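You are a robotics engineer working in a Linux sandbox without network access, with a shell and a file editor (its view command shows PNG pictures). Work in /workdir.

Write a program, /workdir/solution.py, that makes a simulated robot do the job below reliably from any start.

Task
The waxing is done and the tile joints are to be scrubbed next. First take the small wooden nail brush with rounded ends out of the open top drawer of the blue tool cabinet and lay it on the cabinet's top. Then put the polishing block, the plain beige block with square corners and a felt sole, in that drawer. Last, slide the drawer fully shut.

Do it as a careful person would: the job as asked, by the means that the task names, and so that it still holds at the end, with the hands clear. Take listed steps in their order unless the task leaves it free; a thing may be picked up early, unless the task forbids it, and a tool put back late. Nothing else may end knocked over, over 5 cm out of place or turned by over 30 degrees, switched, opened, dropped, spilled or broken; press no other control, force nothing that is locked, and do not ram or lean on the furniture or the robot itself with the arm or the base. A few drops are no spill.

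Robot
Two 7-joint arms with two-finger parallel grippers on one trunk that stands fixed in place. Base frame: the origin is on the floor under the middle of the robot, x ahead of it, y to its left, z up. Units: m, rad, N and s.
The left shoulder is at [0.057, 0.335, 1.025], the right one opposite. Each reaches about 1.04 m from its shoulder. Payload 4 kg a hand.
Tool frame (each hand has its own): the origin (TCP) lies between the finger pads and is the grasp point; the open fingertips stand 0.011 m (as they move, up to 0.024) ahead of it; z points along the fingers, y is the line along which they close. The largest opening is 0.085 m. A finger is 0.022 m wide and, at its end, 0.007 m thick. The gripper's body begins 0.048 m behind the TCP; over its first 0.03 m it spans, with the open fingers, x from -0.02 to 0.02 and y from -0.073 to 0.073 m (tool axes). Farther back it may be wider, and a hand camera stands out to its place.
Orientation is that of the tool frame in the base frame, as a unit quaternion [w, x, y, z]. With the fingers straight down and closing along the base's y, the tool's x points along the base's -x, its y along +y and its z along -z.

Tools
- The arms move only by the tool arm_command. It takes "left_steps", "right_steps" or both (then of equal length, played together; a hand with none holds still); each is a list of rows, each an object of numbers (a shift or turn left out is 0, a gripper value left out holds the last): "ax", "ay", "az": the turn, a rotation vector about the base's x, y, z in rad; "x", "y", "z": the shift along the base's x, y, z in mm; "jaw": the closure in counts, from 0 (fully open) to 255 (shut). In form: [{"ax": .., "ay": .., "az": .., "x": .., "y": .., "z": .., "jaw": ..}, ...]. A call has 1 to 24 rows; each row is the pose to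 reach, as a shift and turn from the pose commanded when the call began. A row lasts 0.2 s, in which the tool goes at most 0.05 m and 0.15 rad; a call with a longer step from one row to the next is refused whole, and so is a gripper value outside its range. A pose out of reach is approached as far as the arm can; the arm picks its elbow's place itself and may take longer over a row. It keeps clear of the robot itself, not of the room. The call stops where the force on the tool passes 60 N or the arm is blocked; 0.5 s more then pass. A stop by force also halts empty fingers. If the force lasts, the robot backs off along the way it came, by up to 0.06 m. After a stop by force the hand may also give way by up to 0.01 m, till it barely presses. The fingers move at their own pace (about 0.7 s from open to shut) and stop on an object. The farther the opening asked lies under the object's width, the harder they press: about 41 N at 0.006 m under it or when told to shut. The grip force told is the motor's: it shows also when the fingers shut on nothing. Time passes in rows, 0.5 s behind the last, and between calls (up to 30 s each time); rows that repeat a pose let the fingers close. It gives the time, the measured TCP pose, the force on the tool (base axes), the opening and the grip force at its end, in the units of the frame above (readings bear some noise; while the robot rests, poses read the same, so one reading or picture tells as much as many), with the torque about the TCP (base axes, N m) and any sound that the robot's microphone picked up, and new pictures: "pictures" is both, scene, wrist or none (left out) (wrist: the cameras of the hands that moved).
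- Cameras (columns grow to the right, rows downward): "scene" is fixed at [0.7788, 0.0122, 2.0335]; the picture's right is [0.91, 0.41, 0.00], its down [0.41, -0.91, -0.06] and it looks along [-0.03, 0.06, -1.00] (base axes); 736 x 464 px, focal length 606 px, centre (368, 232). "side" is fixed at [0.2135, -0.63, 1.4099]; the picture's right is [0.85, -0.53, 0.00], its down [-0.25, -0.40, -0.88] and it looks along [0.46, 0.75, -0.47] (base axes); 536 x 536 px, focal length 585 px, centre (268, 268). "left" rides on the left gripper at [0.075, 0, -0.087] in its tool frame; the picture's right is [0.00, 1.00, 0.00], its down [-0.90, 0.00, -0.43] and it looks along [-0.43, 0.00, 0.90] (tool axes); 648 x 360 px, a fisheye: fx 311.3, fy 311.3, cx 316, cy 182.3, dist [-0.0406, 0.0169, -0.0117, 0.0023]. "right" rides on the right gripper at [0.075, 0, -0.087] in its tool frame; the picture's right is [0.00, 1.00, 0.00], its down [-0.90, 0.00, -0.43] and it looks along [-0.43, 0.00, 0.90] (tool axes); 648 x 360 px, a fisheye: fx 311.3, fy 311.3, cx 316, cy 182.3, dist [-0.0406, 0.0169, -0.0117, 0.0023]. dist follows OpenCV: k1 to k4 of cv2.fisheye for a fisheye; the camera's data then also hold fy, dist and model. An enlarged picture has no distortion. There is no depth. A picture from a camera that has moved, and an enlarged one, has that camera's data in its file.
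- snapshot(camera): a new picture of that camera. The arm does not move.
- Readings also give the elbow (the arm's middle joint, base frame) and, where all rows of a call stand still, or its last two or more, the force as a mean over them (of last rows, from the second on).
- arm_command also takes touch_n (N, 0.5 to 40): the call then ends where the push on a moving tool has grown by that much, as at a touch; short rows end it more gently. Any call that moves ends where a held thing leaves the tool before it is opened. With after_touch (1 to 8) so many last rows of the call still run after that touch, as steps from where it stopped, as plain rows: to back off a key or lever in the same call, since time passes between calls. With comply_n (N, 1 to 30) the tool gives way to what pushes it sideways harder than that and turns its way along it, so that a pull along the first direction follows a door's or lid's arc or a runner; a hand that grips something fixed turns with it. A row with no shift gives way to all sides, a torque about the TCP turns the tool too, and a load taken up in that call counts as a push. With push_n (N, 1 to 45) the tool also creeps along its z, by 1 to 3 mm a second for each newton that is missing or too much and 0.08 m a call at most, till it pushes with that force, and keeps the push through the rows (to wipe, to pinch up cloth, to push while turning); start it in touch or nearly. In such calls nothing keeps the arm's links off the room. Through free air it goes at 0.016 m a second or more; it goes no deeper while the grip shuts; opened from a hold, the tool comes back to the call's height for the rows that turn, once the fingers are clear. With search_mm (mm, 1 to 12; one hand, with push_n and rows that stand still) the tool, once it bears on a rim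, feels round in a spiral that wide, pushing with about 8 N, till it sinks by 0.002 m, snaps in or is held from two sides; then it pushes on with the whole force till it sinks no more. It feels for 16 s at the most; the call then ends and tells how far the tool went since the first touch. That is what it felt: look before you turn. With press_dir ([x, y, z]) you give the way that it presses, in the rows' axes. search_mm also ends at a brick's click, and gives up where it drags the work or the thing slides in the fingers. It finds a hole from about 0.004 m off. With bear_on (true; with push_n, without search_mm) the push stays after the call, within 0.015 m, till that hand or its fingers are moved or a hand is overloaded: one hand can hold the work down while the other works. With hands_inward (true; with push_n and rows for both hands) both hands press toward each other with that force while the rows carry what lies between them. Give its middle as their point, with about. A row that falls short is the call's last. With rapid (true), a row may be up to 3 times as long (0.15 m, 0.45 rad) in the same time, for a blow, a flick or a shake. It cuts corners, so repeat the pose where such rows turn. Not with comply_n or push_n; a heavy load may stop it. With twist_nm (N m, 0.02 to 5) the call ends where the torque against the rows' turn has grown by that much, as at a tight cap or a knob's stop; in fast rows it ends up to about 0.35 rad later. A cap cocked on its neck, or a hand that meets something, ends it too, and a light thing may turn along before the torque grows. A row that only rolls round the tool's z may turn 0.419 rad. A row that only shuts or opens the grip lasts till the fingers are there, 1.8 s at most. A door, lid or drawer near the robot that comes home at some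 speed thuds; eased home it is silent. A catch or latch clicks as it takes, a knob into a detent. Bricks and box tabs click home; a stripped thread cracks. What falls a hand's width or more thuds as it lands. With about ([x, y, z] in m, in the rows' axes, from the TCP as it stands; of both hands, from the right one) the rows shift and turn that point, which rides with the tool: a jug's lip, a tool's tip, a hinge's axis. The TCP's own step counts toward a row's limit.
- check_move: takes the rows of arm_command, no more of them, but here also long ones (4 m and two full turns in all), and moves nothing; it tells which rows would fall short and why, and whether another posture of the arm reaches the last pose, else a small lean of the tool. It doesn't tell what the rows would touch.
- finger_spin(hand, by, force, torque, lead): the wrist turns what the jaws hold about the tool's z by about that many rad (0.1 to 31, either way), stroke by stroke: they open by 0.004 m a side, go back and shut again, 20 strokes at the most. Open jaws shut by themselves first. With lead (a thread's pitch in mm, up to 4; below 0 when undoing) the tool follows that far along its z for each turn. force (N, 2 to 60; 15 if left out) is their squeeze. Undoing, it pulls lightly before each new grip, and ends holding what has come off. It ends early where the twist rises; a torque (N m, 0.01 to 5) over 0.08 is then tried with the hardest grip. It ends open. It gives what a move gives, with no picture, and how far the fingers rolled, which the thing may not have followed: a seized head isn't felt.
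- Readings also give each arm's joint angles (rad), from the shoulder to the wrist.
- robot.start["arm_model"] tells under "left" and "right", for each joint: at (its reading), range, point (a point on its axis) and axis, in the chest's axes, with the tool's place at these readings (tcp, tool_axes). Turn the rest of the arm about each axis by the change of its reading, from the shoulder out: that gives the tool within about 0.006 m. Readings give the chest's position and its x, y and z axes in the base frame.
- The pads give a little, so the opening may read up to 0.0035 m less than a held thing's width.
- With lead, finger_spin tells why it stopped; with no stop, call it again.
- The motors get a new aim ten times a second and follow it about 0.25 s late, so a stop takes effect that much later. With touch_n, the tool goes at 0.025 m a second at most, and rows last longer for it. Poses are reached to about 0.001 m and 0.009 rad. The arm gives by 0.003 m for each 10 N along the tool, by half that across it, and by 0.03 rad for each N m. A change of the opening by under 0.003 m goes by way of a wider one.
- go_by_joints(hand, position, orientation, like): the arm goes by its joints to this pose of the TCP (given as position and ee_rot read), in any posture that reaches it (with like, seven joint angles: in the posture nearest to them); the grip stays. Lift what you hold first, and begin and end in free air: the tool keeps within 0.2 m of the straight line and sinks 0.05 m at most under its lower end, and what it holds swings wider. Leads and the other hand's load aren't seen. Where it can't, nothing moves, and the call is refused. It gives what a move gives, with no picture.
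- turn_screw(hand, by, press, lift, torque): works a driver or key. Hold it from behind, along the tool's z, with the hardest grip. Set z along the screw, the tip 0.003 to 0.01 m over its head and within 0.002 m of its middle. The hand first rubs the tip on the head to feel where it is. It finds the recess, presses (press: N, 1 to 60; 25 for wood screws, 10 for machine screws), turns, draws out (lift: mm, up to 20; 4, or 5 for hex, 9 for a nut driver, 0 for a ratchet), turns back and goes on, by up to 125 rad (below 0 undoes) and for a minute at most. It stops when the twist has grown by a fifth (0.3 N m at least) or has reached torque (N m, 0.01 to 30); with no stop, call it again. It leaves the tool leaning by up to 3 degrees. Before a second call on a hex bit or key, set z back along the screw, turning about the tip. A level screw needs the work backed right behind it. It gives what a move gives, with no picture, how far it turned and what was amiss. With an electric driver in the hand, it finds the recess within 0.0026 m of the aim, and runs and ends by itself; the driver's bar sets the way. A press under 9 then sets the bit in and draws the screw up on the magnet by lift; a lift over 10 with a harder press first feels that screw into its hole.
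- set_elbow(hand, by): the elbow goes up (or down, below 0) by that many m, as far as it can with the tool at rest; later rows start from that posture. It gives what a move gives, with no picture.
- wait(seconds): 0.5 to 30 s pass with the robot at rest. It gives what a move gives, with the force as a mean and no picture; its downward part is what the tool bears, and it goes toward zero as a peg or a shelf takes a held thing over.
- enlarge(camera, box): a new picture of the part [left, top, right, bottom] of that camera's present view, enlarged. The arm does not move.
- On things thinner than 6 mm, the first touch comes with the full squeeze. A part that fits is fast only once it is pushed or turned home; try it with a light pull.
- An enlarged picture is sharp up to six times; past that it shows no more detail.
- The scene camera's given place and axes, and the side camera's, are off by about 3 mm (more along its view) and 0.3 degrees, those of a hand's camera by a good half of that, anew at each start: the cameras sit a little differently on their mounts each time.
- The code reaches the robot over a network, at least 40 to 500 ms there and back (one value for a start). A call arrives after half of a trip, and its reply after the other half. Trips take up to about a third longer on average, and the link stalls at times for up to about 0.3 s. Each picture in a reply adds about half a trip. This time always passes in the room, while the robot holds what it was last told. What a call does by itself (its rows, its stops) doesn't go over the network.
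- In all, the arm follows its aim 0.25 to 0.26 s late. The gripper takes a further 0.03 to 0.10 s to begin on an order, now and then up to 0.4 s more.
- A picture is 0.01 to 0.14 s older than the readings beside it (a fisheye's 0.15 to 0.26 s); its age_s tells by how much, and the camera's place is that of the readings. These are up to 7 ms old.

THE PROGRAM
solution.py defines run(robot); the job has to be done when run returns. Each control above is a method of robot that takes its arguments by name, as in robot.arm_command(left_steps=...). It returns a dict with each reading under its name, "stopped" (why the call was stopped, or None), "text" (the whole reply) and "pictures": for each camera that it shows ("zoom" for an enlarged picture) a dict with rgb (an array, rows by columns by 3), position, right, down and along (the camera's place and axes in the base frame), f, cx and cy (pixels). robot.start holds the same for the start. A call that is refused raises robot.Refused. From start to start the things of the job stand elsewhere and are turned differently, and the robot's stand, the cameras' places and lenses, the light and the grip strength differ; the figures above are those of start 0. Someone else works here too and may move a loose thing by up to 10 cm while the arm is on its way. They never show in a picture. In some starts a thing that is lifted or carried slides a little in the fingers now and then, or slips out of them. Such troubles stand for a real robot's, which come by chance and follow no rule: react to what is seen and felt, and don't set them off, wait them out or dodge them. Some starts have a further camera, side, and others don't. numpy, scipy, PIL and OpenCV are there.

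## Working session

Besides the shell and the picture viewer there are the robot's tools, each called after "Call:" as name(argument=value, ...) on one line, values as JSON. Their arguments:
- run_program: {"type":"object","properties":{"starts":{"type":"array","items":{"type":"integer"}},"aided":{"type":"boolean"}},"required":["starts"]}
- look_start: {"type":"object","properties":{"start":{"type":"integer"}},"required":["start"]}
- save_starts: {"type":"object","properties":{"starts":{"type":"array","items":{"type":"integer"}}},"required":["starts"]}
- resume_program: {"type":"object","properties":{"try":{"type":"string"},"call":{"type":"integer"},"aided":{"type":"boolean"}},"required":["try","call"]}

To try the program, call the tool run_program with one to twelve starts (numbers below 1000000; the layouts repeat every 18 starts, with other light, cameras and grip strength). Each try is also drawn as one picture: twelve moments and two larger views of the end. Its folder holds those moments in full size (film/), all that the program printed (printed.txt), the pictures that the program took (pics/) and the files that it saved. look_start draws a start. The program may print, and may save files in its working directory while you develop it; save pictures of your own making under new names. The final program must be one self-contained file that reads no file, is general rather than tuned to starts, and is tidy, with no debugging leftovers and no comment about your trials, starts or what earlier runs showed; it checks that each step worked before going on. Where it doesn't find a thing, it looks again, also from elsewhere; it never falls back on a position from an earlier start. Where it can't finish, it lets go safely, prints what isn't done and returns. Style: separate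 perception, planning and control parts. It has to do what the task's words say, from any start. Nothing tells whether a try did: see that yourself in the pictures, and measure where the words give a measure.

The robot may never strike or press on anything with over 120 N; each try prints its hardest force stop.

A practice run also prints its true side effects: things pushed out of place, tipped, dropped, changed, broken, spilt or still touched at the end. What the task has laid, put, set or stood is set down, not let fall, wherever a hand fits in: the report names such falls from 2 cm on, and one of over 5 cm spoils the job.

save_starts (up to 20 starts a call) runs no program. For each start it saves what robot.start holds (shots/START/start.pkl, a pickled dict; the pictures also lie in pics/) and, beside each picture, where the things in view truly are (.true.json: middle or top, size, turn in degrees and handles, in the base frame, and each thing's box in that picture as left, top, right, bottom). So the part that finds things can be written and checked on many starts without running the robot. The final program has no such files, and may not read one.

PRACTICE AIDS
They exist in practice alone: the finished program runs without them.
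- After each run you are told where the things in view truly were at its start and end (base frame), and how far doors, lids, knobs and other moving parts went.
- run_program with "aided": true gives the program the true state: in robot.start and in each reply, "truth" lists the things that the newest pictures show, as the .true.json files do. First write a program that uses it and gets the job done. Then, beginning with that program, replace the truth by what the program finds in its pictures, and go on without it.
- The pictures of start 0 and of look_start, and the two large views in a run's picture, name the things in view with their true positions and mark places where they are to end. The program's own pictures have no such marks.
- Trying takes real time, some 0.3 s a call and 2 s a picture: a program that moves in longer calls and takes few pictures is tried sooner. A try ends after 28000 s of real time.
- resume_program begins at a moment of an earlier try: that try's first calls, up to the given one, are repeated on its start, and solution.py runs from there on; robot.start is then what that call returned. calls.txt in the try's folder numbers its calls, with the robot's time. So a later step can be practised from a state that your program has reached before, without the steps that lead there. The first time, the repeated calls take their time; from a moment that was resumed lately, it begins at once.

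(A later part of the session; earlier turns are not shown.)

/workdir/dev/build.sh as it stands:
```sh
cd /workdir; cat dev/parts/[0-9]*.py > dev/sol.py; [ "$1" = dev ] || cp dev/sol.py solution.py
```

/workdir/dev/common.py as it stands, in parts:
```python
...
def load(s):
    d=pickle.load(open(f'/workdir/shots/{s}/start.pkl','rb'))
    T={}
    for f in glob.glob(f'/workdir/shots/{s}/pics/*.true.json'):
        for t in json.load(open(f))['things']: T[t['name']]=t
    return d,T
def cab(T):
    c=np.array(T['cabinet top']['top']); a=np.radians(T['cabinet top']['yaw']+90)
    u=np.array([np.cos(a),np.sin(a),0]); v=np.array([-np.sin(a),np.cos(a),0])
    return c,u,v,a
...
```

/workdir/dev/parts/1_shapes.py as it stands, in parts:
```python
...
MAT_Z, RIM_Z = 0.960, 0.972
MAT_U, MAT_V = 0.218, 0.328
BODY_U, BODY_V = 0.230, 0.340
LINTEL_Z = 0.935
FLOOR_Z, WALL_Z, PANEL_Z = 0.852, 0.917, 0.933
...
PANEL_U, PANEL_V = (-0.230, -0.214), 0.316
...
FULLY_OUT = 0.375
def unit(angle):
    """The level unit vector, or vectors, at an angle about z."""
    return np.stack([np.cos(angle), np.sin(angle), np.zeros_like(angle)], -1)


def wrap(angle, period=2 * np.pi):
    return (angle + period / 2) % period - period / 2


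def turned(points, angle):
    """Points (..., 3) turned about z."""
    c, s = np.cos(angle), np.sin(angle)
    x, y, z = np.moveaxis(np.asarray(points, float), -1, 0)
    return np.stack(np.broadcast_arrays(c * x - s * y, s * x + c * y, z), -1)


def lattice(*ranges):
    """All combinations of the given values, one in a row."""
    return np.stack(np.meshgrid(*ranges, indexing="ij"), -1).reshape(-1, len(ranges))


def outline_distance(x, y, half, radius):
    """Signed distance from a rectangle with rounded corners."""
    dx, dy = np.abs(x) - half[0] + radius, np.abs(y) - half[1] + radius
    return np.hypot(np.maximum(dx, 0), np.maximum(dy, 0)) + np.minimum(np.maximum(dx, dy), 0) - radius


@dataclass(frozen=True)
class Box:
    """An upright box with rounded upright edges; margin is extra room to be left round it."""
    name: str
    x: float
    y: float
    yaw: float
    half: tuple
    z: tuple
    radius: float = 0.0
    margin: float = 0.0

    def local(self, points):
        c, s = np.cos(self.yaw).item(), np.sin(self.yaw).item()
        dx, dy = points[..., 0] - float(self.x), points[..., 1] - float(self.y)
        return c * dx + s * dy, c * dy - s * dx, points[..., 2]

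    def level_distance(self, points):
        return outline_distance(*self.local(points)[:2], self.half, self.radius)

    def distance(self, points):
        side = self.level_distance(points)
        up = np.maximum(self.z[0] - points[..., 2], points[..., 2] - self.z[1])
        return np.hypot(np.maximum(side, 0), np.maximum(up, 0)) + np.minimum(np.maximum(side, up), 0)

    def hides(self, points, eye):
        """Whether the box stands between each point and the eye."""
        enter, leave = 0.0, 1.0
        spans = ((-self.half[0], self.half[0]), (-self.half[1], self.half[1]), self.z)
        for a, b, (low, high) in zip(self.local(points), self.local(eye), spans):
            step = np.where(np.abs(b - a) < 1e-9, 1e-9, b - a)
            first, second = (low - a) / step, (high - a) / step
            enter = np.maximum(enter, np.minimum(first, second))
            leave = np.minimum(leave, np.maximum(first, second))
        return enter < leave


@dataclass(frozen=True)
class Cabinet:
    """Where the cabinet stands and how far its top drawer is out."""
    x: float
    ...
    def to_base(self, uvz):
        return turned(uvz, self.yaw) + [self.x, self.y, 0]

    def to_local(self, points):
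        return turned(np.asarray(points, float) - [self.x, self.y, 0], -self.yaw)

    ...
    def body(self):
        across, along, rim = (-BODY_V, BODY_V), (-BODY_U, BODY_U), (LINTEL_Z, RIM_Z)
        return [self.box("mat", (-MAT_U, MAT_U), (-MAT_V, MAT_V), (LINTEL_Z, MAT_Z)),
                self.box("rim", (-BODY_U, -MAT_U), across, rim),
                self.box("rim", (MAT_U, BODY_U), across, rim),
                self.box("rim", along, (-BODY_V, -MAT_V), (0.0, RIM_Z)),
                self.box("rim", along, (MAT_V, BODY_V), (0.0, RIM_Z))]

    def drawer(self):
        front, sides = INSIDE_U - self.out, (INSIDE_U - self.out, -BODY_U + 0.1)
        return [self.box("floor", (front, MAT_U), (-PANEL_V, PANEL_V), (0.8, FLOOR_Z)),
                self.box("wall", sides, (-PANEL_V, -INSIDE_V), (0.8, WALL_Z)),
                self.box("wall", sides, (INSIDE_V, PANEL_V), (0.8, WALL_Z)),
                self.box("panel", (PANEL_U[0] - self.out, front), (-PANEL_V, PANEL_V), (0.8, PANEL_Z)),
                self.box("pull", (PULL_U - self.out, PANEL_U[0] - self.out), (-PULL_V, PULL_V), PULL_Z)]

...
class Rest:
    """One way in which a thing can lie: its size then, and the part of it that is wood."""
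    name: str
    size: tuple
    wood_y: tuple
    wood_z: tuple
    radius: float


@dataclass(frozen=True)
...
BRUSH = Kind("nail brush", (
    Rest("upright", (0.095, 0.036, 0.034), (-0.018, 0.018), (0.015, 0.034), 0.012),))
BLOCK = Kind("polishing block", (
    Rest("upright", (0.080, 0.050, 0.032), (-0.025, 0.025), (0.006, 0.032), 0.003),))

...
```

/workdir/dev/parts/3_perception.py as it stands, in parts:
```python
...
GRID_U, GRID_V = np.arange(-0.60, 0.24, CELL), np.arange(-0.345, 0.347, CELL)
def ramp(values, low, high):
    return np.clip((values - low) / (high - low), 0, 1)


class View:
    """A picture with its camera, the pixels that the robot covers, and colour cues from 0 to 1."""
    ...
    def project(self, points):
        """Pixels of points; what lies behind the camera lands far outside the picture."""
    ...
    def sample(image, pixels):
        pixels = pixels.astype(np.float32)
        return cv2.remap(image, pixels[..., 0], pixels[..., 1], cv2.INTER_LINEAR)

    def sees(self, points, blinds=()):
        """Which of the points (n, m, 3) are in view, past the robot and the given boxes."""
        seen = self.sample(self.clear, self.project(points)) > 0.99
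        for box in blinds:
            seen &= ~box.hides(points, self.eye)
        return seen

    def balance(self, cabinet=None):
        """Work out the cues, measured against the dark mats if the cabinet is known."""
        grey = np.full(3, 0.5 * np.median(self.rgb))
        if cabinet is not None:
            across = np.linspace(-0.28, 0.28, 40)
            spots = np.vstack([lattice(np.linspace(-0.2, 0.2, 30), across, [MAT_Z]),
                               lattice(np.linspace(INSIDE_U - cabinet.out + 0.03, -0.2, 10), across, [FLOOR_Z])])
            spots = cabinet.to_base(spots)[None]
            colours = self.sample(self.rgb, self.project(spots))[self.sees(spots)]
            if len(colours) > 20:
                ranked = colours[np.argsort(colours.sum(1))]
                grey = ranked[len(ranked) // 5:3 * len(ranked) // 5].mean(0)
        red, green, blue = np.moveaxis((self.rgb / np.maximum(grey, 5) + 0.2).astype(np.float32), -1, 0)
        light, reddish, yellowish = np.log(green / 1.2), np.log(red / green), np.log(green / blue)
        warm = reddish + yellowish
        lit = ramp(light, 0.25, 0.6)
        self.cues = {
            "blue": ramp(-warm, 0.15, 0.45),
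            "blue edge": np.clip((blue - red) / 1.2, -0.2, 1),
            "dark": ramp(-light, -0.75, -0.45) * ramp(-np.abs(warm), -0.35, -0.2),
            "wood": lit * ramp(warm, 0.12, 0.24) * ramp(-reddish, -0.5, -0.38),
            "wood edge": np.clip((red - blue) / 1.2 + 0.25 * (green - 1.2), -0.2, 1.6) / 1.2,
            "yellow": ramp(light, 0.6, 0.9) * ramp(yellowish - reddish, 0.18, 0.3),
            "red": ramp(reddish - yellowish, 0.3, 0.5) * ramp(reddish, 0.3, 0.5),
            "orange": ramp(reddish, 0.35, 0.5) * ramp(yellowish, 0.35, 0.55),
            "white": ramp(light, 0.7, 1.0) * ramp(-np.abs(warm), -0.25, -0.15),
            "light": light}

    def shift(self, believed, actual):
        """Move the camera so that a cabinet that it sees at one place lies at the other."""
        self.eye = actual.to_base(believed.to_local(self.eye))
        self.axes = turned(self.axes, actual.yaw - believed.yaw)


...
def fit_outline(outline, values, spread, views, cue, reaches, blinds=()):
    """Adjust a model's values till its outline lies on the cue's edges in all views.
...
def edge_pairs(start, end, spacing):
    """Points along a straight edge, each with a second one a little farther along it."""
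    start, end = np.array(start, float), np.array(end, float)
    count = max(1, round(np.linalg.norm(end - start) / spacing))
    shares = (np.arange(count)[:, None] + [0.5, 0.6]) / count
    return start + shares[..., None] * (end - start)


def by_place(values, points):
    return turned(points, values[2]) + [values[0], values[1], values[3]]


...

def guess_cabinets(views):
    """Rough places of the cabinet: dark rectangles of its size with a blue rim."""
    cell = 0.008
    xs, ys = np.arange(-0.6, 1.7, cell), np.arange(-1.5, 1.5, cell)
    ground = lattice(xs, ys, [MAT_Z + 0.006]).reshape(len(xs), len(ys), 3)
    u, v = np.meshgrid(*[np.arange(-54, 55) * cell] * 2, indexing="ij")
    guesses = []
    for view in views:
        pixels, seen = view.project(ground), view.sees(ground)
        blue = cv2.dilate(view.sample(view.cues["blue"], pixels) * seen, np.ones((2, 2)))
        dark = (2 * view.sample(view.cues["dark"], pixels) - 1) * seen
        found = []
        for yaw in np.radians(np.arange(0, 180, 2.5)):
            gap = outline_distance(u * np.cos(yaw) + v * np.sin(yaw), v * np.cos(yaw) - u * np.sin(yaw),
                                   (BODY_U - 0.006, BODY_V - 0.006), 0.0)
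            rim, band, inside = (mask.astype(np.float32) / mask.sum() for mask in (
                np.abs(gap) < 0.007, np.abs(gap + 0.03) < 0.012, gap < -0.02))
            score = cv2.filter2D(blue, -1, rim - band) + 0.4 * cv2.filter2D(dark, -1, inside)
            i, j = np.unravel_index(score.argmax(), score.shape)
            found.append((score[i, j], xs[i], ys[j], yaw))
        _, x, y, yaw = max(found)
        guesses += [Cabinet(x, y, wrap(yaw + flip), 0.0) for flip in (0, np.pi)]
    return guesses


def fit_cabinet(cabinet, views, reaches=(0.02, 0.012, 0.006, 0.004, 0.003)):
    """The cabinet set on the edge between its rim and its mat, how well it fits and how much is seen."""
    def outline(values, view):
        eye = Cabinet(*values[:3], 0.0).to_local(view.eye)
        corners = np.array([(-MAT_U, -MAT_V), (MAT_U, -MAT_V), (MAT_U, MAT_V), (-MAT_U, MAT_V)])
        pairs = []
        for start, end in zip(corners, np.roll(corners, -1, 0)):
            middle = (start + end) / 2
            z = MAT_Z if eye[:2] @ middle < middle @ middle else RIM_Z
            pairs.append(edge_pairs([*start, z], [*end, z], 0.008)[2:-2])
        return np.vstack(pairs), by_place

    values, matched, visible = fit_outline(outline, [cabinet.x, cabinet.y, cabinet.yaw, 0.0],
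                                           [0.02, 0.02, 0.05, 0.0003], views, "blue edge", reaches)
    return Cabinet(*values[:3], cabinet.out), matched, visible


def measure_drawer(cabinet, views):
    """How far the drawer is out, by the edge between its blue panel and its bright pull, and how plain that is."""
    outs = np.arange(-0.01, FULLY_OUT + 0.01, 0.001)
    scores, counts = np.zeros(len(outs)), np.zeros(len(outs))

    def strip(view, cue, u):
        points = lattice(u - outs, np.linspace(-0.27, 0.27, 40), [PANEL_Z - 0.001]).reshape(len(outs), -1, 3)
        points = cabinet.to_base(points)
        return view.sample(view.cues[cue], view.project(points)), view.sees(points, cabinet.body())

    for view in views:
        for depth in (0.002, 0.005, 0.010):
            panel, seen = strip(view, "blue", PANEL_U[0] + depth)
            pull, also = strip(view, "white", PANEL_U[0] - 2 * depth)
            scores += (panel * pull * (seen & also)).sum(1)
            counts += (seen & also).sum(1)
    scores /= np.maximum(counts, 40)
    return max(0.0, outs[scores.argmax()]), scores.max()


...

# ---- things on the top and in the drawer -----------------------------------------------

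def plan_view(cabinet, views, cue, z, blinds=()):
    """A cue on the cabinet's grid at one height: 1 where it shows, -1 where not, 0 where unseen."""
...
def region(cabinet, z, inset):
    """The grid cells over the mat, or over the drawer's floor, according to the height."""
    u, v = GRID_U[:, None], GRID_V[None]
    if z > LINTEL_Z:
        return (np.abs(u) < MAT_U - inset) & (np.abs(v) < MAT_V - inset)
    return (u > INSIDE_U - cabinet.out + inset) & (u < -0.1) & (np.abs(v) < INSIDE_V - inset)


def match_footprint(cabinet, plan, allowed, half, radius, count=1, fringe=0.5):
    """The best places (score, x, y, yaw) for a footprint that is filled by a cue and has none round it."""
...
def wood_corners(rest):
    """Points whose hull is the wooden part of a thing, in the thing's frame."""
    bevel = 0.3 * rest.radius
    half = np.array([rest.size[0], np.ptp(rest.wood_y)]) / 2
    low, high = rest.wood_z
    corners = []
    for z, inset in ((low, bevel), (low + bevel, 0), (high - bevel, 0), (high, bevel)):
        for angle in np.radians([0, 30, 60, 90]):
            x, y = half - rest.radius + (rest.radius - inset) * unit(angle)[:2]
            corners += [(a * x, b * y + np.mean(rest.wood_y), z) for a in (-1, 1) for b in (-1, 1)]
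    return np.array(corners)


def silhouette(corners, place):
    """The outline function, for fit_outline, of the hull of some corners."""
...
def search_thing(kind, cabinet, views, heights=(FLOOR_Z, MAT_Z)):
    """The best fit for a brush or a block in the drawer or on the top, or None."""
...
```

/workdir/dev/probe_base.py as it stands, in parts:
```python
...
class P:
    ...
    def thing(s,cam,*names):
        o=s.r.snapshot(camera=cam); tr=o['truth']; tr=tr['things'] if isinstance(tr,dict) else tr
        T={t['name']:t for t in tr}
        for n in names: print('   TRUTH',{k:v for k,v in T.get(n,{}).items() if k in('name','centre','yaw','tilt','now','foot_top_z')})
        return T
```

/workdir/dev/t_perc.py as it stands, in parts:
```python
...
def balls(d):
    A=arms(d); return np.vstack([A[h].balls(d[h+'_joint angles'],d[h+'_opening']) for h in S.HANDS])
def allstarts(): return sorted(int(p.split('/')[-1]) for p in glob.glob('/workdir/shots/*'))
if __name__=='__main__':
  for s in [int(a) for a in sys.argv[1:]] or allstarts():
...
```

```bash
cd /workdir; python3 - <<'E'
import re
p='dev/parts/1_shapes.py'; s=open(p).read()
s=s.replace("MAT_U, MAT_V = 0.218, 0.328","MAT_U, MAT_V = 0.221, 0.331")
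s=s.replace("""    wood_z: tuple
    radius: float
""","""    wood_z: tuple
    radius: float
    bevel: float
""").replace("(0.015, 0.034), 0.012),","(0.015, 0.034), 0.012, 0.005),").replace("(0.006, 0.032), 0.003),","(0.006, 0.032), 0.004, 0.004),")
open(p,'w').write(s)
p='dev/parts/3_perception.py'; s=open(p).read()
s=s.replace("""    bevel = 0.3 * rest.radius
""","""    bevel = rest.bevel
""")
a=s.index("def measure_drawer"); b=s.index("# ---- things on the top")
s=s[:a]+'''def measure_drawer(cabinet, views, least=0.0):
    """How far the drawer is out, by the edge between its blue panel and its bright pull, and how plain that is."""
    outs = np.arange(least - 0.01, FULLY_OUT + 0.01, 0.001)
    scores, counts = np.zeros(len(outs)), np.zeros(len(outs))

    def strip(view, u):
        points = lattice(u - outs, np.linspace(-0.27, 0.27, 40), [PANEL_Z - 0.001]).reshape(len(outs), -1, 3)
        points = cabinet.to_base(points)
        pixels = view.project(points)
        return (view.sample(view.cues["blue"], pixels), view.sample(view.cues["light"], pixels),
                view.sees(points, cabinet.body()))

    for view, depth in itertools.product(views, (0.002, 0.005, 0.008)):
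        blue, panel, seen = strip(view, PANEL_U[0] + depth)
        _, pull, also = strip(view, PANEL_U[0] - 2 * depth)
        scores += ((0.3 + 0.7 * blue) * ramp(pull - panel, 0.1, 0.7) * (seen & also)).sum(1)
        counts += (seen & also).sum(1)
    scores /= np.maximum(counts, 40)
    return max(0.0, outs[scores.argmax()]), scores.max()


def drawer_darkness(cabinet, views):
    """The share of the open drawer's floor that looks dark."""
    plan = plan_view(cabinet, views, "dark", FLOOR_Z, cabinet.body() + cabinet.drawer()[1:])
    floor = plan[region(cabinet, FLOOR_Z, 0.01) & (plan != 0)]
    return (floor > 0).mean() if len(floor) > 100 else 0.0


def locate_cabinet(views, others=()):
    """The cabinet with its open drawer, or None. Other views only help with the drawer."""
    best, best_score = None, 0.2
    for view in views:
        for guess in guess_cabinets(view):
            for each in (*views, *others):
                each.balance(guess)
            cabinet, matched, visible = fit_cabinet(guess, [view])
            out, plain = measure_drawer(cabinet, [*views, *others], least=0.1)
            cabinet = replace(cabinet, out=out)
            score = matched * min(1, visible / 0.4) * min(1, plain / 0.3) * drawer_darkness(cabinet, [*views, *others])
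            if score > best_score:
                best, best_score = cabinet, score
    return best


'''+s[b:]
a=s.index("def guess_cabinets"); b=s.index("def fit_cabinet")
s=s[:a]+'''def guess_cabinets(view):
    """The rough place of a dark rectangle of the cabinet's size with a blue rim, facing either way."""
    cell = 0.008
    xs, ys = np.arange(-0.6, 1.7, cell), np.arange(-1.5, 1.5, cell)
    ground = lattice(xs, ys, [MAT_Z + 0.006]).reshape(len(xs), len(ys), 3)
    u, v = np.meshgrid(*[np.arange(-54, 55) * cell] * 2, indexing="ij")
    view.balance()
    pixels, seen = view.project(ground), view.sees(ground)
    blue = cv2.dilate(view.sample(view.cues["blue"], pixels) * seen, np.ones((2, 2)))
    dark = (2 * view.sample(view.cues["dark"], pixels) - 1) * seen
    found = []
    for yaw in np.radians(np.arange(0, 180, 2.5)):
        gap = outline_distance(u * np.cos(yaw) + v * np.sin(yaw), v * np.cos(yaw) - u * np.sin(yaw),
                               (BODY_U - 0.005, BODY_V - 0.005), 0.0)
        rim, band, inside = (mask.astype(np.float32) / mask.sum() for mask in (
            np.abs(gap) < 0.007, np.abs(gap + 0.03) < 0.012, gap < -0.02))
        score = cv2.filter2D(blue, -1, rim - band) + 0.4 * cv2.filter2D(dark, -1, inside)
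        i, j = np.unravel_index(score.argmax(), score.shape)
        found.append((score[i, j], xs[i], ys[j], yaw))
    _, x, y, yaw = max(found)
    return [Cabinet(x, y, wrap(yaw + flip), 0.0) for flip in (0, np.pi)]


'''+s[b:]
s+='''@dataclass(frozen=True)
class Clutter:
    """Something else that stands on the top: the cue that shows it, and the room that it takes."""
    name: str
    cue: str
    levels: tuple
    seen_half: tuple
    half: tuple
    height: float
    round: bool = False
    margin: float = 0.0

    def plan(self, cabinet, views):
        return np.mean([plan_view(cabinet, views, self.cue, MAT_Z + level) for level in self.levels], 0)

    def box(self, x, y, yaw):
        return Box(self.name, x, y, yaw, self.half, (MAT_Z, MAT_Z + self.height),
                   min(self.half) if self.round else 0.004, self.margin)


CLUTTER = (
    Clutter("card", "white", (0.0,), (0.063, 0.038), (0.064, 0.039), 0.001),
    Clutter("tin", "yellow", (0.027,), (0.052, 0.052), (0.056, 0.056), 0.030, round=True),
    Clutter("hand brush", "red", (0.066,), (0.140, 0.016), (0.144, 0.024), 0.078, margin=0.004),
    Clutter("ink pad", "blue", (0.012,), (0.047, 0.029), (0.056, 0.110), 0.017),
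    Clutter("bottle", "bottle", (0.01, 0.04, 0.07, 0.10, 0.13), (0.044, 0.029), (0.050, 0.036), 0.275,
            round=True, margin=0.008),
    Clutter("stamp", "wood", (0.02, 0.03), (0.030, 0.015), (0.034, 0.020), 0.080, margin=0.002))


def find_clutter(cabinet, views, known, things):
    """The other things on the top, by name. What is out of sight stays where it was last seen."""
    found = {}
    cells = cabinet.to_base(lattice(GRID_U, GRID_V, [MAT_Z]).reshape(len(GRID_U), -1, 3))
    for item in CLUTTER:
        plan, allowed = item.plan(cabinet, views), region(cabinet, MAT_Z, 0.8 * item.seen_half[1])
        for box in [*found.values(), *(thing.box() for thing in things if thing.z > LINTEL_Z)]:
            if box.name != "ink pad":
                allowed &= box.level_distance(cells) > 0.01
        radius = min(item.seen_half) if item.round else 0.004
        (score, *place), = match_footprint(cabinet, plan, allowed, item.seen_half, radius)
        before = known.get(item.name)
        if before is not None:
            there = plan[outline_distance(*before.local(cells)[:2], item.seen_half, radius) < 0]
            if score < 0.45 or ((there == 0).mean() > 0.15 and there.mean() > -0.15):
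                found[item.name] = before
                continue
        if score > 0.25:
            found[item.name] = item.box(*place)
    return found


'''
s=s.replace('''            "orange": ramp(reddish, 0.35, 0.5) * ramp(yellowish, 0.35, 0.55),
            "white": ramp(light, 0.7, 1.0) * ramp(-np.abs(warm), -0.25, -0.15),
''','''            "white": ramp(light, 0.7, 1.0) * ramp(-np.abs(warm), -0.25, -0.15),
            "bottle": np.maximum(ramp(light, 0.5, 0.8) * ramp(-np.abs(warm), -0.3, -0.2), orange),
''').replace('''        lit = ramp(light, 0.25, 0.6)
''','''        lit = ramp(light, 0.25, 0.6)
        orange = ramp(reddish, 0.3, 0.45) * ramp(yellowish, 0.3, 0.5)
''')
open(p,'w').write(s)
p='dev/t_perc.py'; s=open(p).read()
a=s.index("if __name__")
s=s[:a]+'''def draw(im,V,b,col=(0,255,0)):
    t=np.linspace(0,2*np.pi,41)[:-1]+0.01; r=b.radius
    o=np.stack([np.sign(np.cos(t))*(b.half[0]-r)+r*np.cos(t),np.sign(np.sin(t))*(b.half[1]-r)+r*np.sin(t),0*t],-1)
    o=np.vstack([np.linspace(p,q,4) for p,q in zip(o,np.roll(o,-1,0))])
    for z in b.z:
        px=V.project(S.turned(o,b.yaw)+[b.x,b.y,z])
        if np.abs(px).max()<3000: cv2.polylines(im,[np.round(px*8).astype(np.int32)],True,col,1,cv2.LINE_AA,3)
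def tile(ims,cols,out,size=None):
    if size: ims=[cv2.resize(i,size,interpolation=cv2.INTER_AREA) for i in ims]
    H=max(i.shape[0] for i in ims); W=max(i.shape[1] for i in ims); M=np.zeros(((len(ims)+cols-1)//cols*H,cols*W,3),np.uint8)
    for k,i in enumerate(ims): M[k//cols*H:k//cols*H+i.shape[0],k%cols*W:k%cols*W+i.shape[1]]=i
    cv2.imwrite(out,M)
if __name__=='__main__':
  ims=[]
  for s in [int(a) for a in sys.argv[1:]] or allstarts():
    d,T=load(s); c,u,v,a=cab(T); t=time.time(); B=balls(d)
    V=S.View(d['pictures']['scene'],B); C=S.locate_cabinet([V],[S.View(d['pictures'][h],B) for h in S.HANDS])
    if C is None: print(s,'NO CABINET'); continue
    V.balance(C); C,m,vis=S.fit_cabinet(C,[V]); o,pl=S.measure_drawer(C,[V],0.1)
    line=f'{s:4d} cab {1000*(C.x-c[0]):5.1f} {1000*(C.y-c[1]):5.1f} {np.degrees(S.wrap(C.yaw-a)):5.2f} m{m:.2f} v{vis:.2f} out {C.out:.3f} {o:.3f} {pl:.2f}'
    true=S.Cabinet(c[0],c[1],a,.25); V.shift(C,true); things=[]
    for k,n in((S.BRUSH,'nail brush'),(S.BLOCK,'felt polishing block')):
        th=S.search_thing(k,true,[V]); g=T[n]; things.append(th)
        line+=f' | {1000*(th.x-g["centre"][0]):4.1f} {1000*(th.y-g["centre"][1]):4.1f} {np.degrees(S.wrap(th.yaw-np.radians(g["yaw"]),np.pi)):4.1f} q{th.quality:.2f}' if th else ' | none'
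    cl=S.find_clutter(true,[V],{},things)
    print(line,len(cl),f'{time.time()-t:.1f}s')
    im=d['pictures']['scene']['rgb'][:,:,::-1].copy()
    for b in cl.values(): draw(im,V,b)
    P=true.to_base(S.lattice(np.arange(-.26,.3,.0017),np.arange(-.36,.36,.0017),[.96]).reshape(330,-1,3))
    im=V.sample(im,V.project(P)); cv2.putText(im,str(s),(5,20),0,.7,(0,255,255),2); ims.append(im)
  tile(ims[:16],4,'dev/m0.png')
'''
open(p,'w').write(s)
E
sh dev/build.sh dev; python3 dev/t_perc.py > dev/out.txt; awk 'NR%3==0 || /NO|none/' dev/out.txt; grep -c . dev/out.txt;  awk '{m=substr($6,2); if (m<0.85) print}' dev/out.txt
```

```text
   2 cab  -3.5   2.7  0.00 m0.95 v1.00 out 0.245 0.246 0.88 | -1.4 -1.1  1.7 q1.00 |  0.6 -1.8 -0.6 q1.00 6 2.0s
   5 cab   2.8  -3.7  0.18 m1.00 v1.00 out 0.250 0.246 0.73 | -0.2 -0.3  0.1 q1.00 |  1.0 -4.8  5.3 q0.74 6 2.0s
   8 cab   1.6  -1.7 -0.15 m0.93 v1.00 out 0.249 0.235 0.85 | -2.0 -0.5  1.1 q1.00 | -0.8 -1.6  0.2 q1.00 6 1.9s
  11 cab   5.3   4.1  0.23 m0.99 v0.88 out 0.254 0.246 0.73 |  0.3 -1.1 -0.2 q1.00 |  1.1 -1.0 -0.5 q0.96 6 2.0s
  14 cab  -3.1  -9.2 -0.03 m0.94 v1.00 out 0.248 0.246 0.76 | -0.5 -0.2 -0.6 q1.00 |  0.5 -0.1  0.1 q1.00 6 2.0s
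  17 cab  -1.2  -0.8 -0.11 m0.94 v0.94 out 0.247 0.248 0.75 | -0.6  0.8  0.0 q1.00 | -0.9 -0.9  1.3 q1.00 6 1.9s
  20 cab  -0.6   1.7  0.07 m0.98 v0.82 out 0.248 0.246 0.88 | -0.9 -1.2  0.1 q1.00 |  0.3 -2.4 -0.7 q1.00 6 2.0s
  23 cab  -4.5  -2.3  0.15 m1.00 v0.83 out 0.245 0.245 0.76 | -0.6  1.3  0.2 q1.00 |  0.4 -0.0  0.7 q1.00 6 2.0s
  26 cab  -1.6   5.4  0.03 m0.96 v0.98 out 0.248 0.246 0.98 | -1.5 -1.1 -0.2 q1.00 |  0.1 -1.3 -0.2 q1.00 6 2.0s
  29 cab  -1.3   1.2 -0.03 m1.00 v0.70 out 0.245 0.231 0.96 |  0.3  0.1  0.8 q1.00 |  0.1  0.2 -0.1 q1.00 6 2.0s
  32 cab   6.7   5.9  0.17 m1.00 v1.00 out 0.256 0.244 0.76 | -0.5 -0.8 -0.4 q1.00 | -0.0 -1.0  0.2 q1.00 6 2.1s
  35 cab   0.1   1.5  0.33 m0.81 v0.90 out 0.243 0.249 0.71 | -1.9  1.6 -0.3 q1.00 | -3.6 -2.4  1.3 q1.00 6 2.1s
 102 cab   6.3   1.2  0.14 m1.00 v1.00 out 0.254 0.245 0.64 | -0.6  0.2 -0.2 q1.00 | -0.4 -1.0  0.5 q0.99 6 2.1s
 105 cab -15.7  -0.0 -0.06 m0.79 v0.76 out 0.235 0.235 0.95 |  0.4 -4.7  0.1 q1.00 |  5.9 -2.8 -0.2 q1.00 6 2.1s
 108 cab   4.0   1.6  0.13 m0.94 v1.00 out 0.251 0.244 0.75 |  0.6  0.4  2.3 q1.00 |  0.1  1.3  2.4 q0.97 6 2.1s
 111 cab  -1.6 -14.7 -0.13 m0.95 v1.00 out 0.247 0.245 0.73 | -1.5 -0.1  0.6 q1.00 | -0.8  0.7 -0.1 q0.98 6 2.1s
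 114 cab  -6.3   1.4  0.21 m1.00 v0.97 out 0.244 0.247 0.81 | -2.1  1.0  0.5 q1.00 |  0.0 -1.8  0.4 q1.00 6 2.1s
 117 cab   3.8   1.1  0.36 m0.95 v1.00 out 0.250 0.246 0.83 |  0.3 -1.2  1.0 q1.00 |  0.4 -3.4  0.3 q0.83 6 2.0s
54
   0 cab  -3.5   5.6 -0.11 m0.83 v0.97 out 0.247 0.248 0.88 | -1.8 -2.5 -0.1 q1.00 |  0.3 -3.1  0.6 q1.00 6 2.1s
   1 cab  -2.5  -5.0 -0.26 m0.75 v1.00 out 0.247 0.248 0.81 | -2.2  3.6  0.6 q1.00 |  1.1  1.5  0.6 q1.00 6 2.0s
   3 cab  -2.7   3.4 -0.01 m0.78 v0.64 out 0.246 0.234 0.87 | -0.1 -2.1  2.2 q1.00 |  0.9 -3.1  0.3 q1.00 5 2.0s
  16 cab   2.3   6.4  0.17 m0.81 v0.93 out 0.252 0.249 0.98 | -2.7 -3.0 -0.4 q1.00 | -0.5 -3.7 -0.6 q1.00 6 2.0s
  22 cab   0.8   0.1 -0.01 m0.80 v1.00 out 0.251 0.248 0.73 | -4.2 -1.5  0.4 q1.00 | -1.9 -3.5 -0.2 q0.72 6 2.0s
  27 cab   5.6   7.9 -0.08 m0.73 v1.00 out 0.252 0.247 1.00 | -1.2 -2.5  0.8 q1.00 | -1.3 -1.4 -0.0 q1.00 6 2.0s
  31 cab   1.8  -3.0  0.09 m0.80 v1.00 out 0.249 0.247 0.86 | -1.1 -3.3 -0.5 q1.00 |  0.2 -4.4 -0.5 q1.00 6 2.1s
  35 cab   0.1   1.5  0.33 m0.81 v0.90 out 0.243 0.249 0.71 | -1.9  1.6 -0.3 q1.00 | -3.6 -2.4  1.3 q1.00 6 2.1s
 105 cab -15.7  -0.0 -0.06 m0.79 v0.76 out 0.235 0.235 0.95 |  0.4 -4.7  0.1 q1.00 |  5.9 -2.8 -0.2 q1.00 6 2.1s
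```

View /workdir/dev/m0.png

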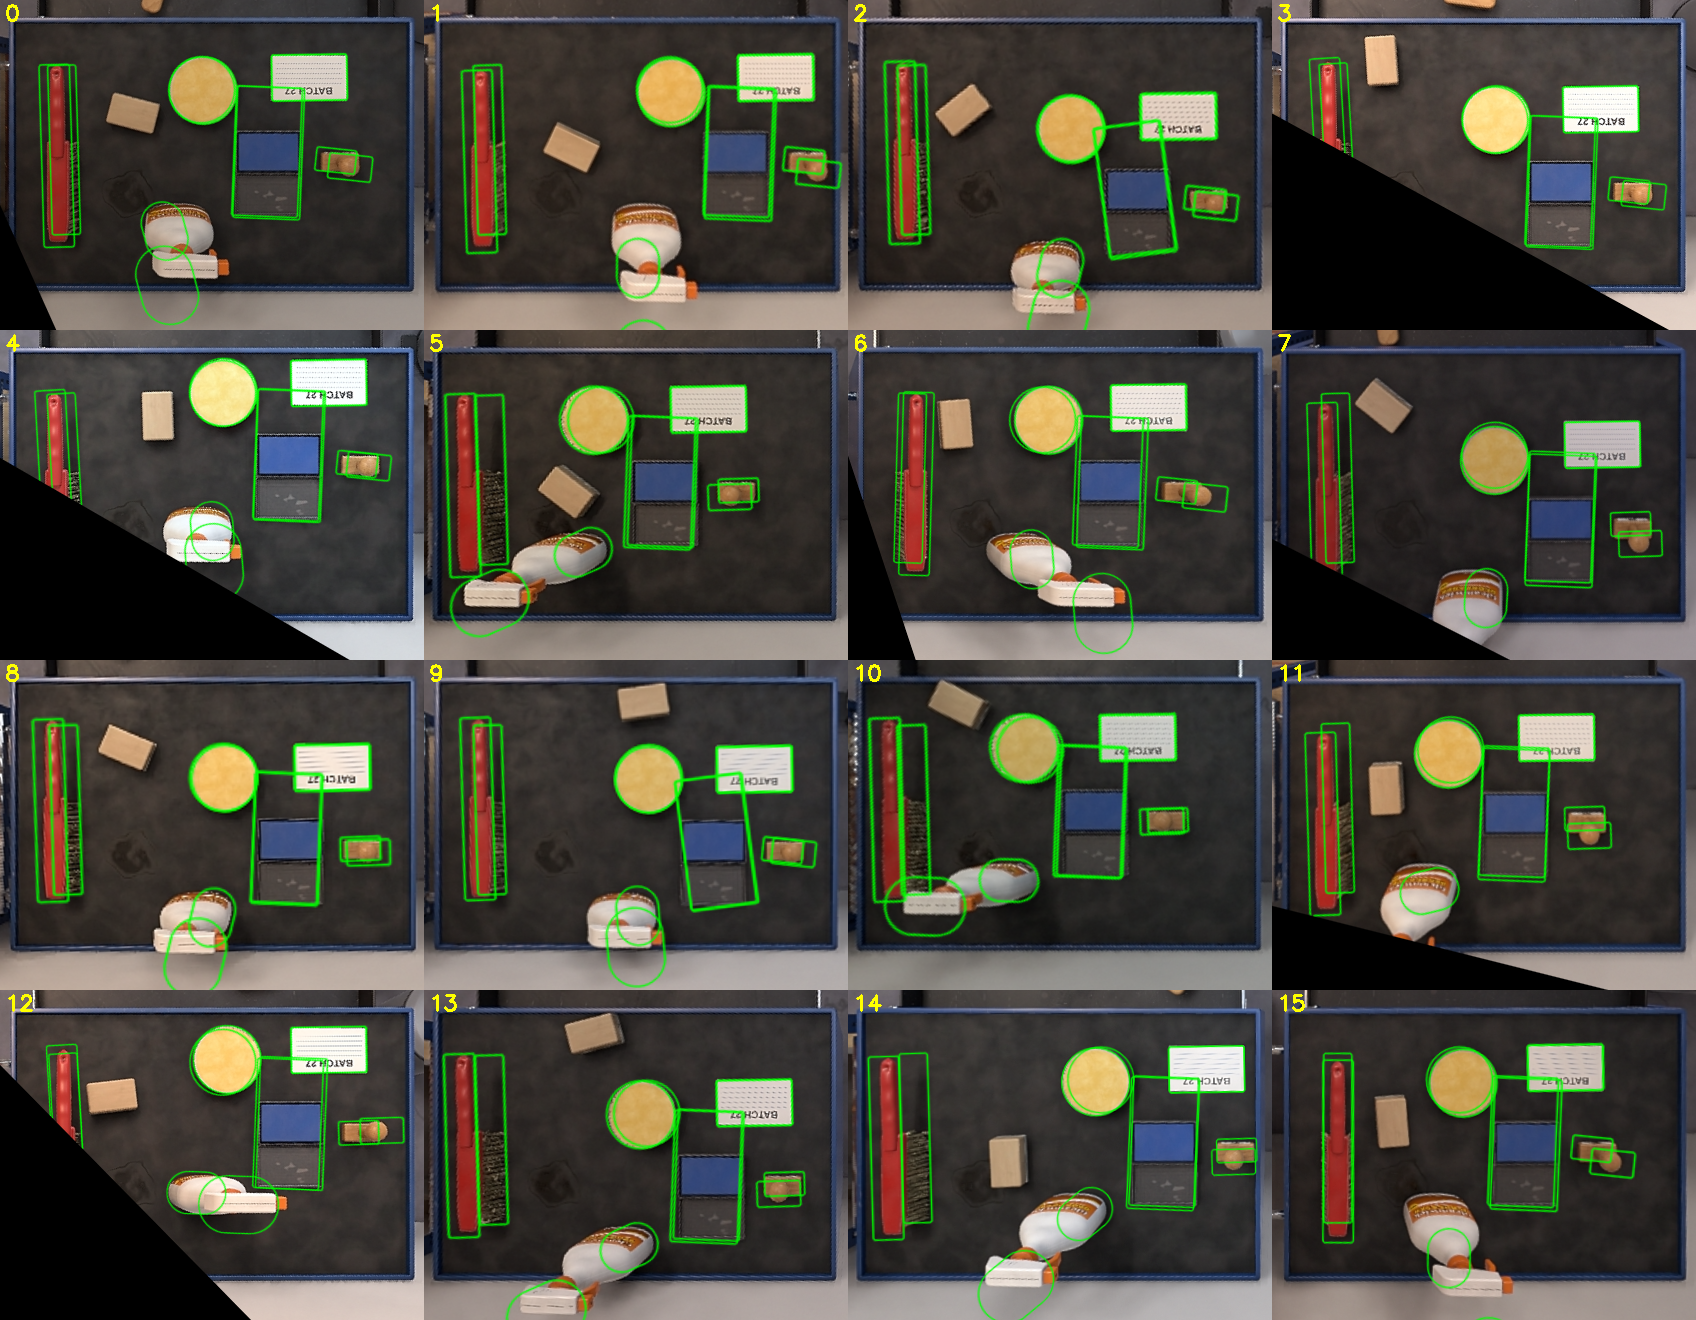

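```bash
cd /workdir; python3 - <<'E'
p='dev/parts/3_perception.py'; s=open(p).read()
s=s.replace('''    def shift(self, believed, actual):
        """Move the camera so that a cabinet that it sees at one place lies at the other."""
        self.eye = actual.to_base(believed.to_local(self.eye))
''','''    def shift(self, believed, height, actual):
        """Move the camera so that a cabinet that it sees at one place, too high by height, lies at the other."""
        self.eye = actual.to_base(believed.to_local(self.eye)) - [0, 0, height]
''')
s=s.replace('''def fit_cabinet(cabinet, views, reaches=(0.02, 0.012, 0.006, 0.004, 0.003)):
    """The cabinet set on the edge between its rim and its mat, how well it fits and how much is seen."""
''','''def fit_cabinet(cabinet, views, height_spread=0.005):
    """The cabinet set on the edge between its rim and its mat.

    Also gives how much too high it seems, how well it fits and how much of the edge is seen.
    """
''')
s=s.replace('''                                           [0.02, 0.02, 0.05, 0.0003], views, "blue edge", reaches)
    return Cabinet(*values[:3], cabinet.out), matched, visible
''','''                                           [0.02, 0.02, 0.05, height_spread], views, "blue edge",
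                                           (0.02, 0.012, 0.006, 0.004, 0.003))
    return Cabinet(*values[:3], cabinet.out), values[3], matched, visible
''')
s=s.replace("cabinet, matched, visible = fit_cabinet(guess, [view])","cabinet, _, matched, visible = fit_cabinet(guess, [view])")
s=s.replace('''    scores /= np.maximum(counts, 40)
    return max(0.0, outs[scores.argmax()]), scores.max()
''','''    scores /= np.maximum(counts, 40)
    edge = edge_pairs([PANEL_U[0], -0.27, PANEL_Z - 0.002], [PANEL_U[0], 0.27, PANEL_Z - 0.002], 0.01)

    def outline(_, __):
        return edge, lambda values, points: cabinet.to_base(points - [values[0], 0, 0])

    values, _, _ = fit_outline(outline, [outs[scores.argmax()]], [0.02], views, "light",
                               (0.022, 0.012, 0.005), cabinet.body())
    return max(0.0, values[0]), scores.max()
''')
s=s.replace('''    Clutter("bottle", "bottle", (0.01, 0.04, 0.07, 0.10, 0.13), (0.044, 0.029), (0.050, 0.036), 0.275,
            round=True, margin=0.008),
''','''    Clutter("bottle", "bottle", (0.01, 0.04, 0.07, 0.10, 0.13), (0.033, 0.033), (0.050, 0.034), 0.275,
            round=True, margin=0.008),
''')
s=s.replace('''def find_clutter(''','''def bottle_corners(a=0.047, b=0.031, shoulder=0.125, neck=0.2):
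    ring = unit(np.linspace(0, 2 * np.pi, 24, endpoint=False))
    return np.vstack([ring * [a, b, 0] + [0, 0, 0.004], ring * [a, b, 0] + [0, 0, shoulder], ring * 0.014 + [0, 0, neck]])


def fit_bottle(x, y, views):
    """The place and turn of the spray bottle, whose slanting silhouette blurs its rough place."""
    outline = silhouette(bottle_corners(), by_place)
    fits = []
    for yaw, (dx, dy, _) in zip(np.arange(8) * np.pi / 4, 0.02 * unit(np.arange(8) * 2.4)):
        values, matched, _ = fit_outline(outline, [x + dx, y + dy, yaw, MAT_Z], [0.04, 0.04, 0.6, 0.0003], views,
                                         "light", (0.04, 0.03, 0.02, 0.012, 0.008, 0.005, 0.004))
        fits.append((matched, *values[:3]))
    return max(fits)[1:]


def find_clutter(''')
s=s.replace('''            found[item.name] = item.box(*place)
''','''            found[item.name] = item.box(*(fit_bottle(*place[:2], views) if item.name == "bottle" else place))
''')
open(p,'w').write(s)
p='dev/t_perc.py'; s=open(p).read()
s=s.replace("C,m,vis=S.fit_cabinet(C,[V])","C,dz,m,vis=S.fit_cabinet(C,[V])").replace("V.shift(C,true)","V.shift(C,dz,true)").replace("m{m:.2f} v","m{m:.2f} dz{dz*1000:.0f} v")
s=s.replace("print(line,len(cl),","b=cl.get('bottle'); line+=f' bottle {true.to_local([b.x,b.y,0])[:2]*1000} {np.degrees(S.wrap(b.yaw-a,np.pi)):.0f}' if b else ''\n    print(line,len(cl),")
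open(p,'w').write(s)
E
cat > dev/t_bottle.py <<'E'
from t_perc import *
for s,xy in ((16,(.972,.131)),(34,(.972,.131)),(106,(.972,.131)),(4,(.985,.081)),(22,(.985,.081)),(112,(.985,.081))):
    d,T=load(s); c,u,v,a=cab(T); true=S.Cabinet(c[0],c[1],a,.25); Vs=[]
    for cam in('scene','side'):
        V=S.View(d['pictures'][cam],balls(d)); V.balance(true); C,dz,m,vis=S.fit_cabinet(true,[V]); V.shift(C,dz,true); Vs.append(V)
    cs=S.bottle_corners()
    def place(v,p):
        p=p.copy(); k=np.interp(p[...,2],[.125,.2],[1,0]); p[...,0]*=1+k*(v[4]/.047-1); p[...,1]*=1+k*(v[5]/.031-1); p[...,2]=np.interp(p[...,2],[0,.125,.2],[0,v[6],v[7]]); return S.by_place(v,p)
    r,m,vis=S.fit_outline(S.silhouette(cs,place),[*xy,np.pi/2,.96,.047,.031,.125,.2],[.003,.003,.01,.0003,.01,.01,.03,.03],Vs,'light',(.012,.008,.005,.004,.004))
    print(s,(r[:2]-xy)*1000,r[4:]*1000,m)
E
sh dev/build.sh dev; python3 dev/t_bottle.py; python3 dev/t_perc.py > dev/out.txt; awk '{print $1%18, $1, $6,$7,$11, $(NF-5),$(NF-4),$(NF-3),$(NF-2),$NF}' dev/out.txt | sort -n | paste - - -
```

```text
16 [ 0.6 -3. ] [ 56.1  31.4  95.3 205.7] 0.7888888888888889
34 [-0.2 -2.1] [ 56.   29.5 120.3 206. ] 0.6777777777777778
106 [3.2 1.1] [ 57.   32.2 157.6 208.2] 0.5666666666666667
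4 [ 0.4 -3.3] [ 54.   32.  103.2 202.8] 0.8222222222222222
22 [ 2.  -1.9] [ 54.3  33.2 119.6 200.7] 0.6277777777777778
112 [-0.4 -2.5] [ 55.7  30.9 106.4 205.5] 0.7
0 0 m1.00 dz6 0.229 bottle [132.2 -71.2] 45 2.3s	0 108 m0.94 dz-4 0.211 bottle [113.4 -56.6] 67 2.3s	0 18 m1.00 dz1 0.224 bottle [129.4 -38.7] -29 2.2s
1 1 m0.94 dz6 0.216 bottle [109. 14.] -88 2.2s	1 109 m1.00 dz3 0.198 bottle [112.2 17.8] 79 2.3s	1 19 m1.00 dz3 0.202 bottle [123.5 0.8] 59 2.2s
2 110 m1.00 dz4 0.201 bottle [178. -16.6] 80 2.3s	2 2 m0.95 dz1 0.246 bottle [154.2 -11.9] 55 2.2s	2 20 m0.98 dz3 0.222 bottle [177.5 -16.4] -81 2.2s
3 111 m0.96 dz-3 0.282 bottle [157.8 -22.3] 85 2.3s	3 21 m0.95 dz-5 0.264 bottle [164.8 -21.6] 63 2.2s	3 3 m1.00 dz6 0.227 0.2 -0.5 0.8 q1.00 2.2s
4 112 m1.00 dz4 0.214 bottle [93.4 -0.7] -40 2.2s	4 22 m1.00 dz8 0.284 [ 68.5 -19.5] 79 2.2s	4 4 m1.00 dz4 0.229 [ 67.6 -15.2] 84 2.2s
5 113 m1.00 dz-1 0.260 bottle [108.6 -94.6] 66 2.3s	5 23 m1.00 dz0 0.259 bottle [110.9 -93.1] 81 2.1s	5 5 m1.00 dz3 0.245 [110.9 -95. ] 77 2.2s
6 114 m1.00 dz3 0.247 bottle [125.1 -83.2] 66 2.2s	6 24 m1.00 dz-4 0.195 bottle [111. -64.] 78 2.1s	6 6 m1.00 dz5 0.228 bottle [112.9 -72.7] -70 2.2s
7 115 m0.95 dz-1 0.246 bottle [167.4 -13.7] 62 2.2s	7 25 m0.92 dz1 0.228 [174.7 -22. ] -77 2.1s	7 7 m0.94 dz4 0.220 [172.6 -29. ] 86 2.2s
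8 116 m1.00 dz-1 0.193 bottle [166.5 -22.7] 65 2.2s	8 26 m0.96 dz5 0.228 bottle [175.2 -7.2] -20 2.1s	8 8 m0.94 dz6 0.200 bottle [172.7 -34.4] 70 2.3s
9 117 m0.95 dz1 0.211 bottle [164.7 -20.2] 66 2.1s	9 27 m0.74 dz3 0.247 bottle [163.5 -25.6] -72 2.1s	9 9 m0.94 dz1 0.226 bottle [170.7 -12.9] -67 2.3s
10 10 m1.00 dz1 0.198 bottle [113.5 -88.3] 80 2.2s	10 100 m1.00 dz0 0.258 bottle [111.2 -84.9] 76 2.1s	10 28 m1.00 dz-3 0.243 bottle [113.5 -88.6] 79 2.1s
11 101 m0.97 dz1 0.215 [ 108.1 -101.2] 81 2.1s	11 11 m0.99 dz3 0.219 [ 106.6 -101.4] 75 2.3s	11 29 m1.00 dz0 0.223 [113.7 -87. ] 86 2.1s
12 102 m1.00 dz-1 0.211 [ 78.9 -22.5] 76 2.1s	12 12 m1.00 dz3 0.225 [ 82.8 -27.4] -87 2.3s	12 30 m1.00 dz8 0.231 bottle [-156.4 175.3] 56 2.2s
13 103 m0.95 dz1 0.228 [168.7 -28. ] -80 2.2s	13 13 m0.94 dz0 0.204 bottle [167.6 -16.8] 72 2.3s	13 31 m0.95 dz5 0.229 bottle [169.2 -18.3] 60 2.2s
14 104 m0.92 dz-1 0.228 bottle [139.6 6.8] 24 2.2s	14 14 m0.94 dz1 0.211 bottle [113. 28.7] 62 2.2s	14 32 m1.00 dz-2 0.244 bottle [130.1 8.8] 27 2.1s
15 105 m1.00 dz10 0.229 bottle [113. -88.] -77 2.3s	15 15 m0.95 dz-2 0.246 bottle [107.2 -82.5] -78 2.2s	15 33 m1.00 dz-1 0.242 bottle [108. -79.5] -86 2.2s
16 106 m1.00 dz1 0.226 61.9 -16. ] -59 2.3s	16 16 m0.99 dz8 0.228 [ 56.6 -22.2] -72 2.2s	16 34 m0.98 dz1 0.224 [ 52.2 -29.8] -83 2.1s
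17 107 m0.94 dz0 0.221 bottle [165.1 -24.6] 75 2.2s	17 17 m0.94 dz3 0.245 bottle [167.5 -25.2] 79 2.2s	17 35 m0.94 dz5 0.220 [166.3 -25. ] 71 2.1s
```

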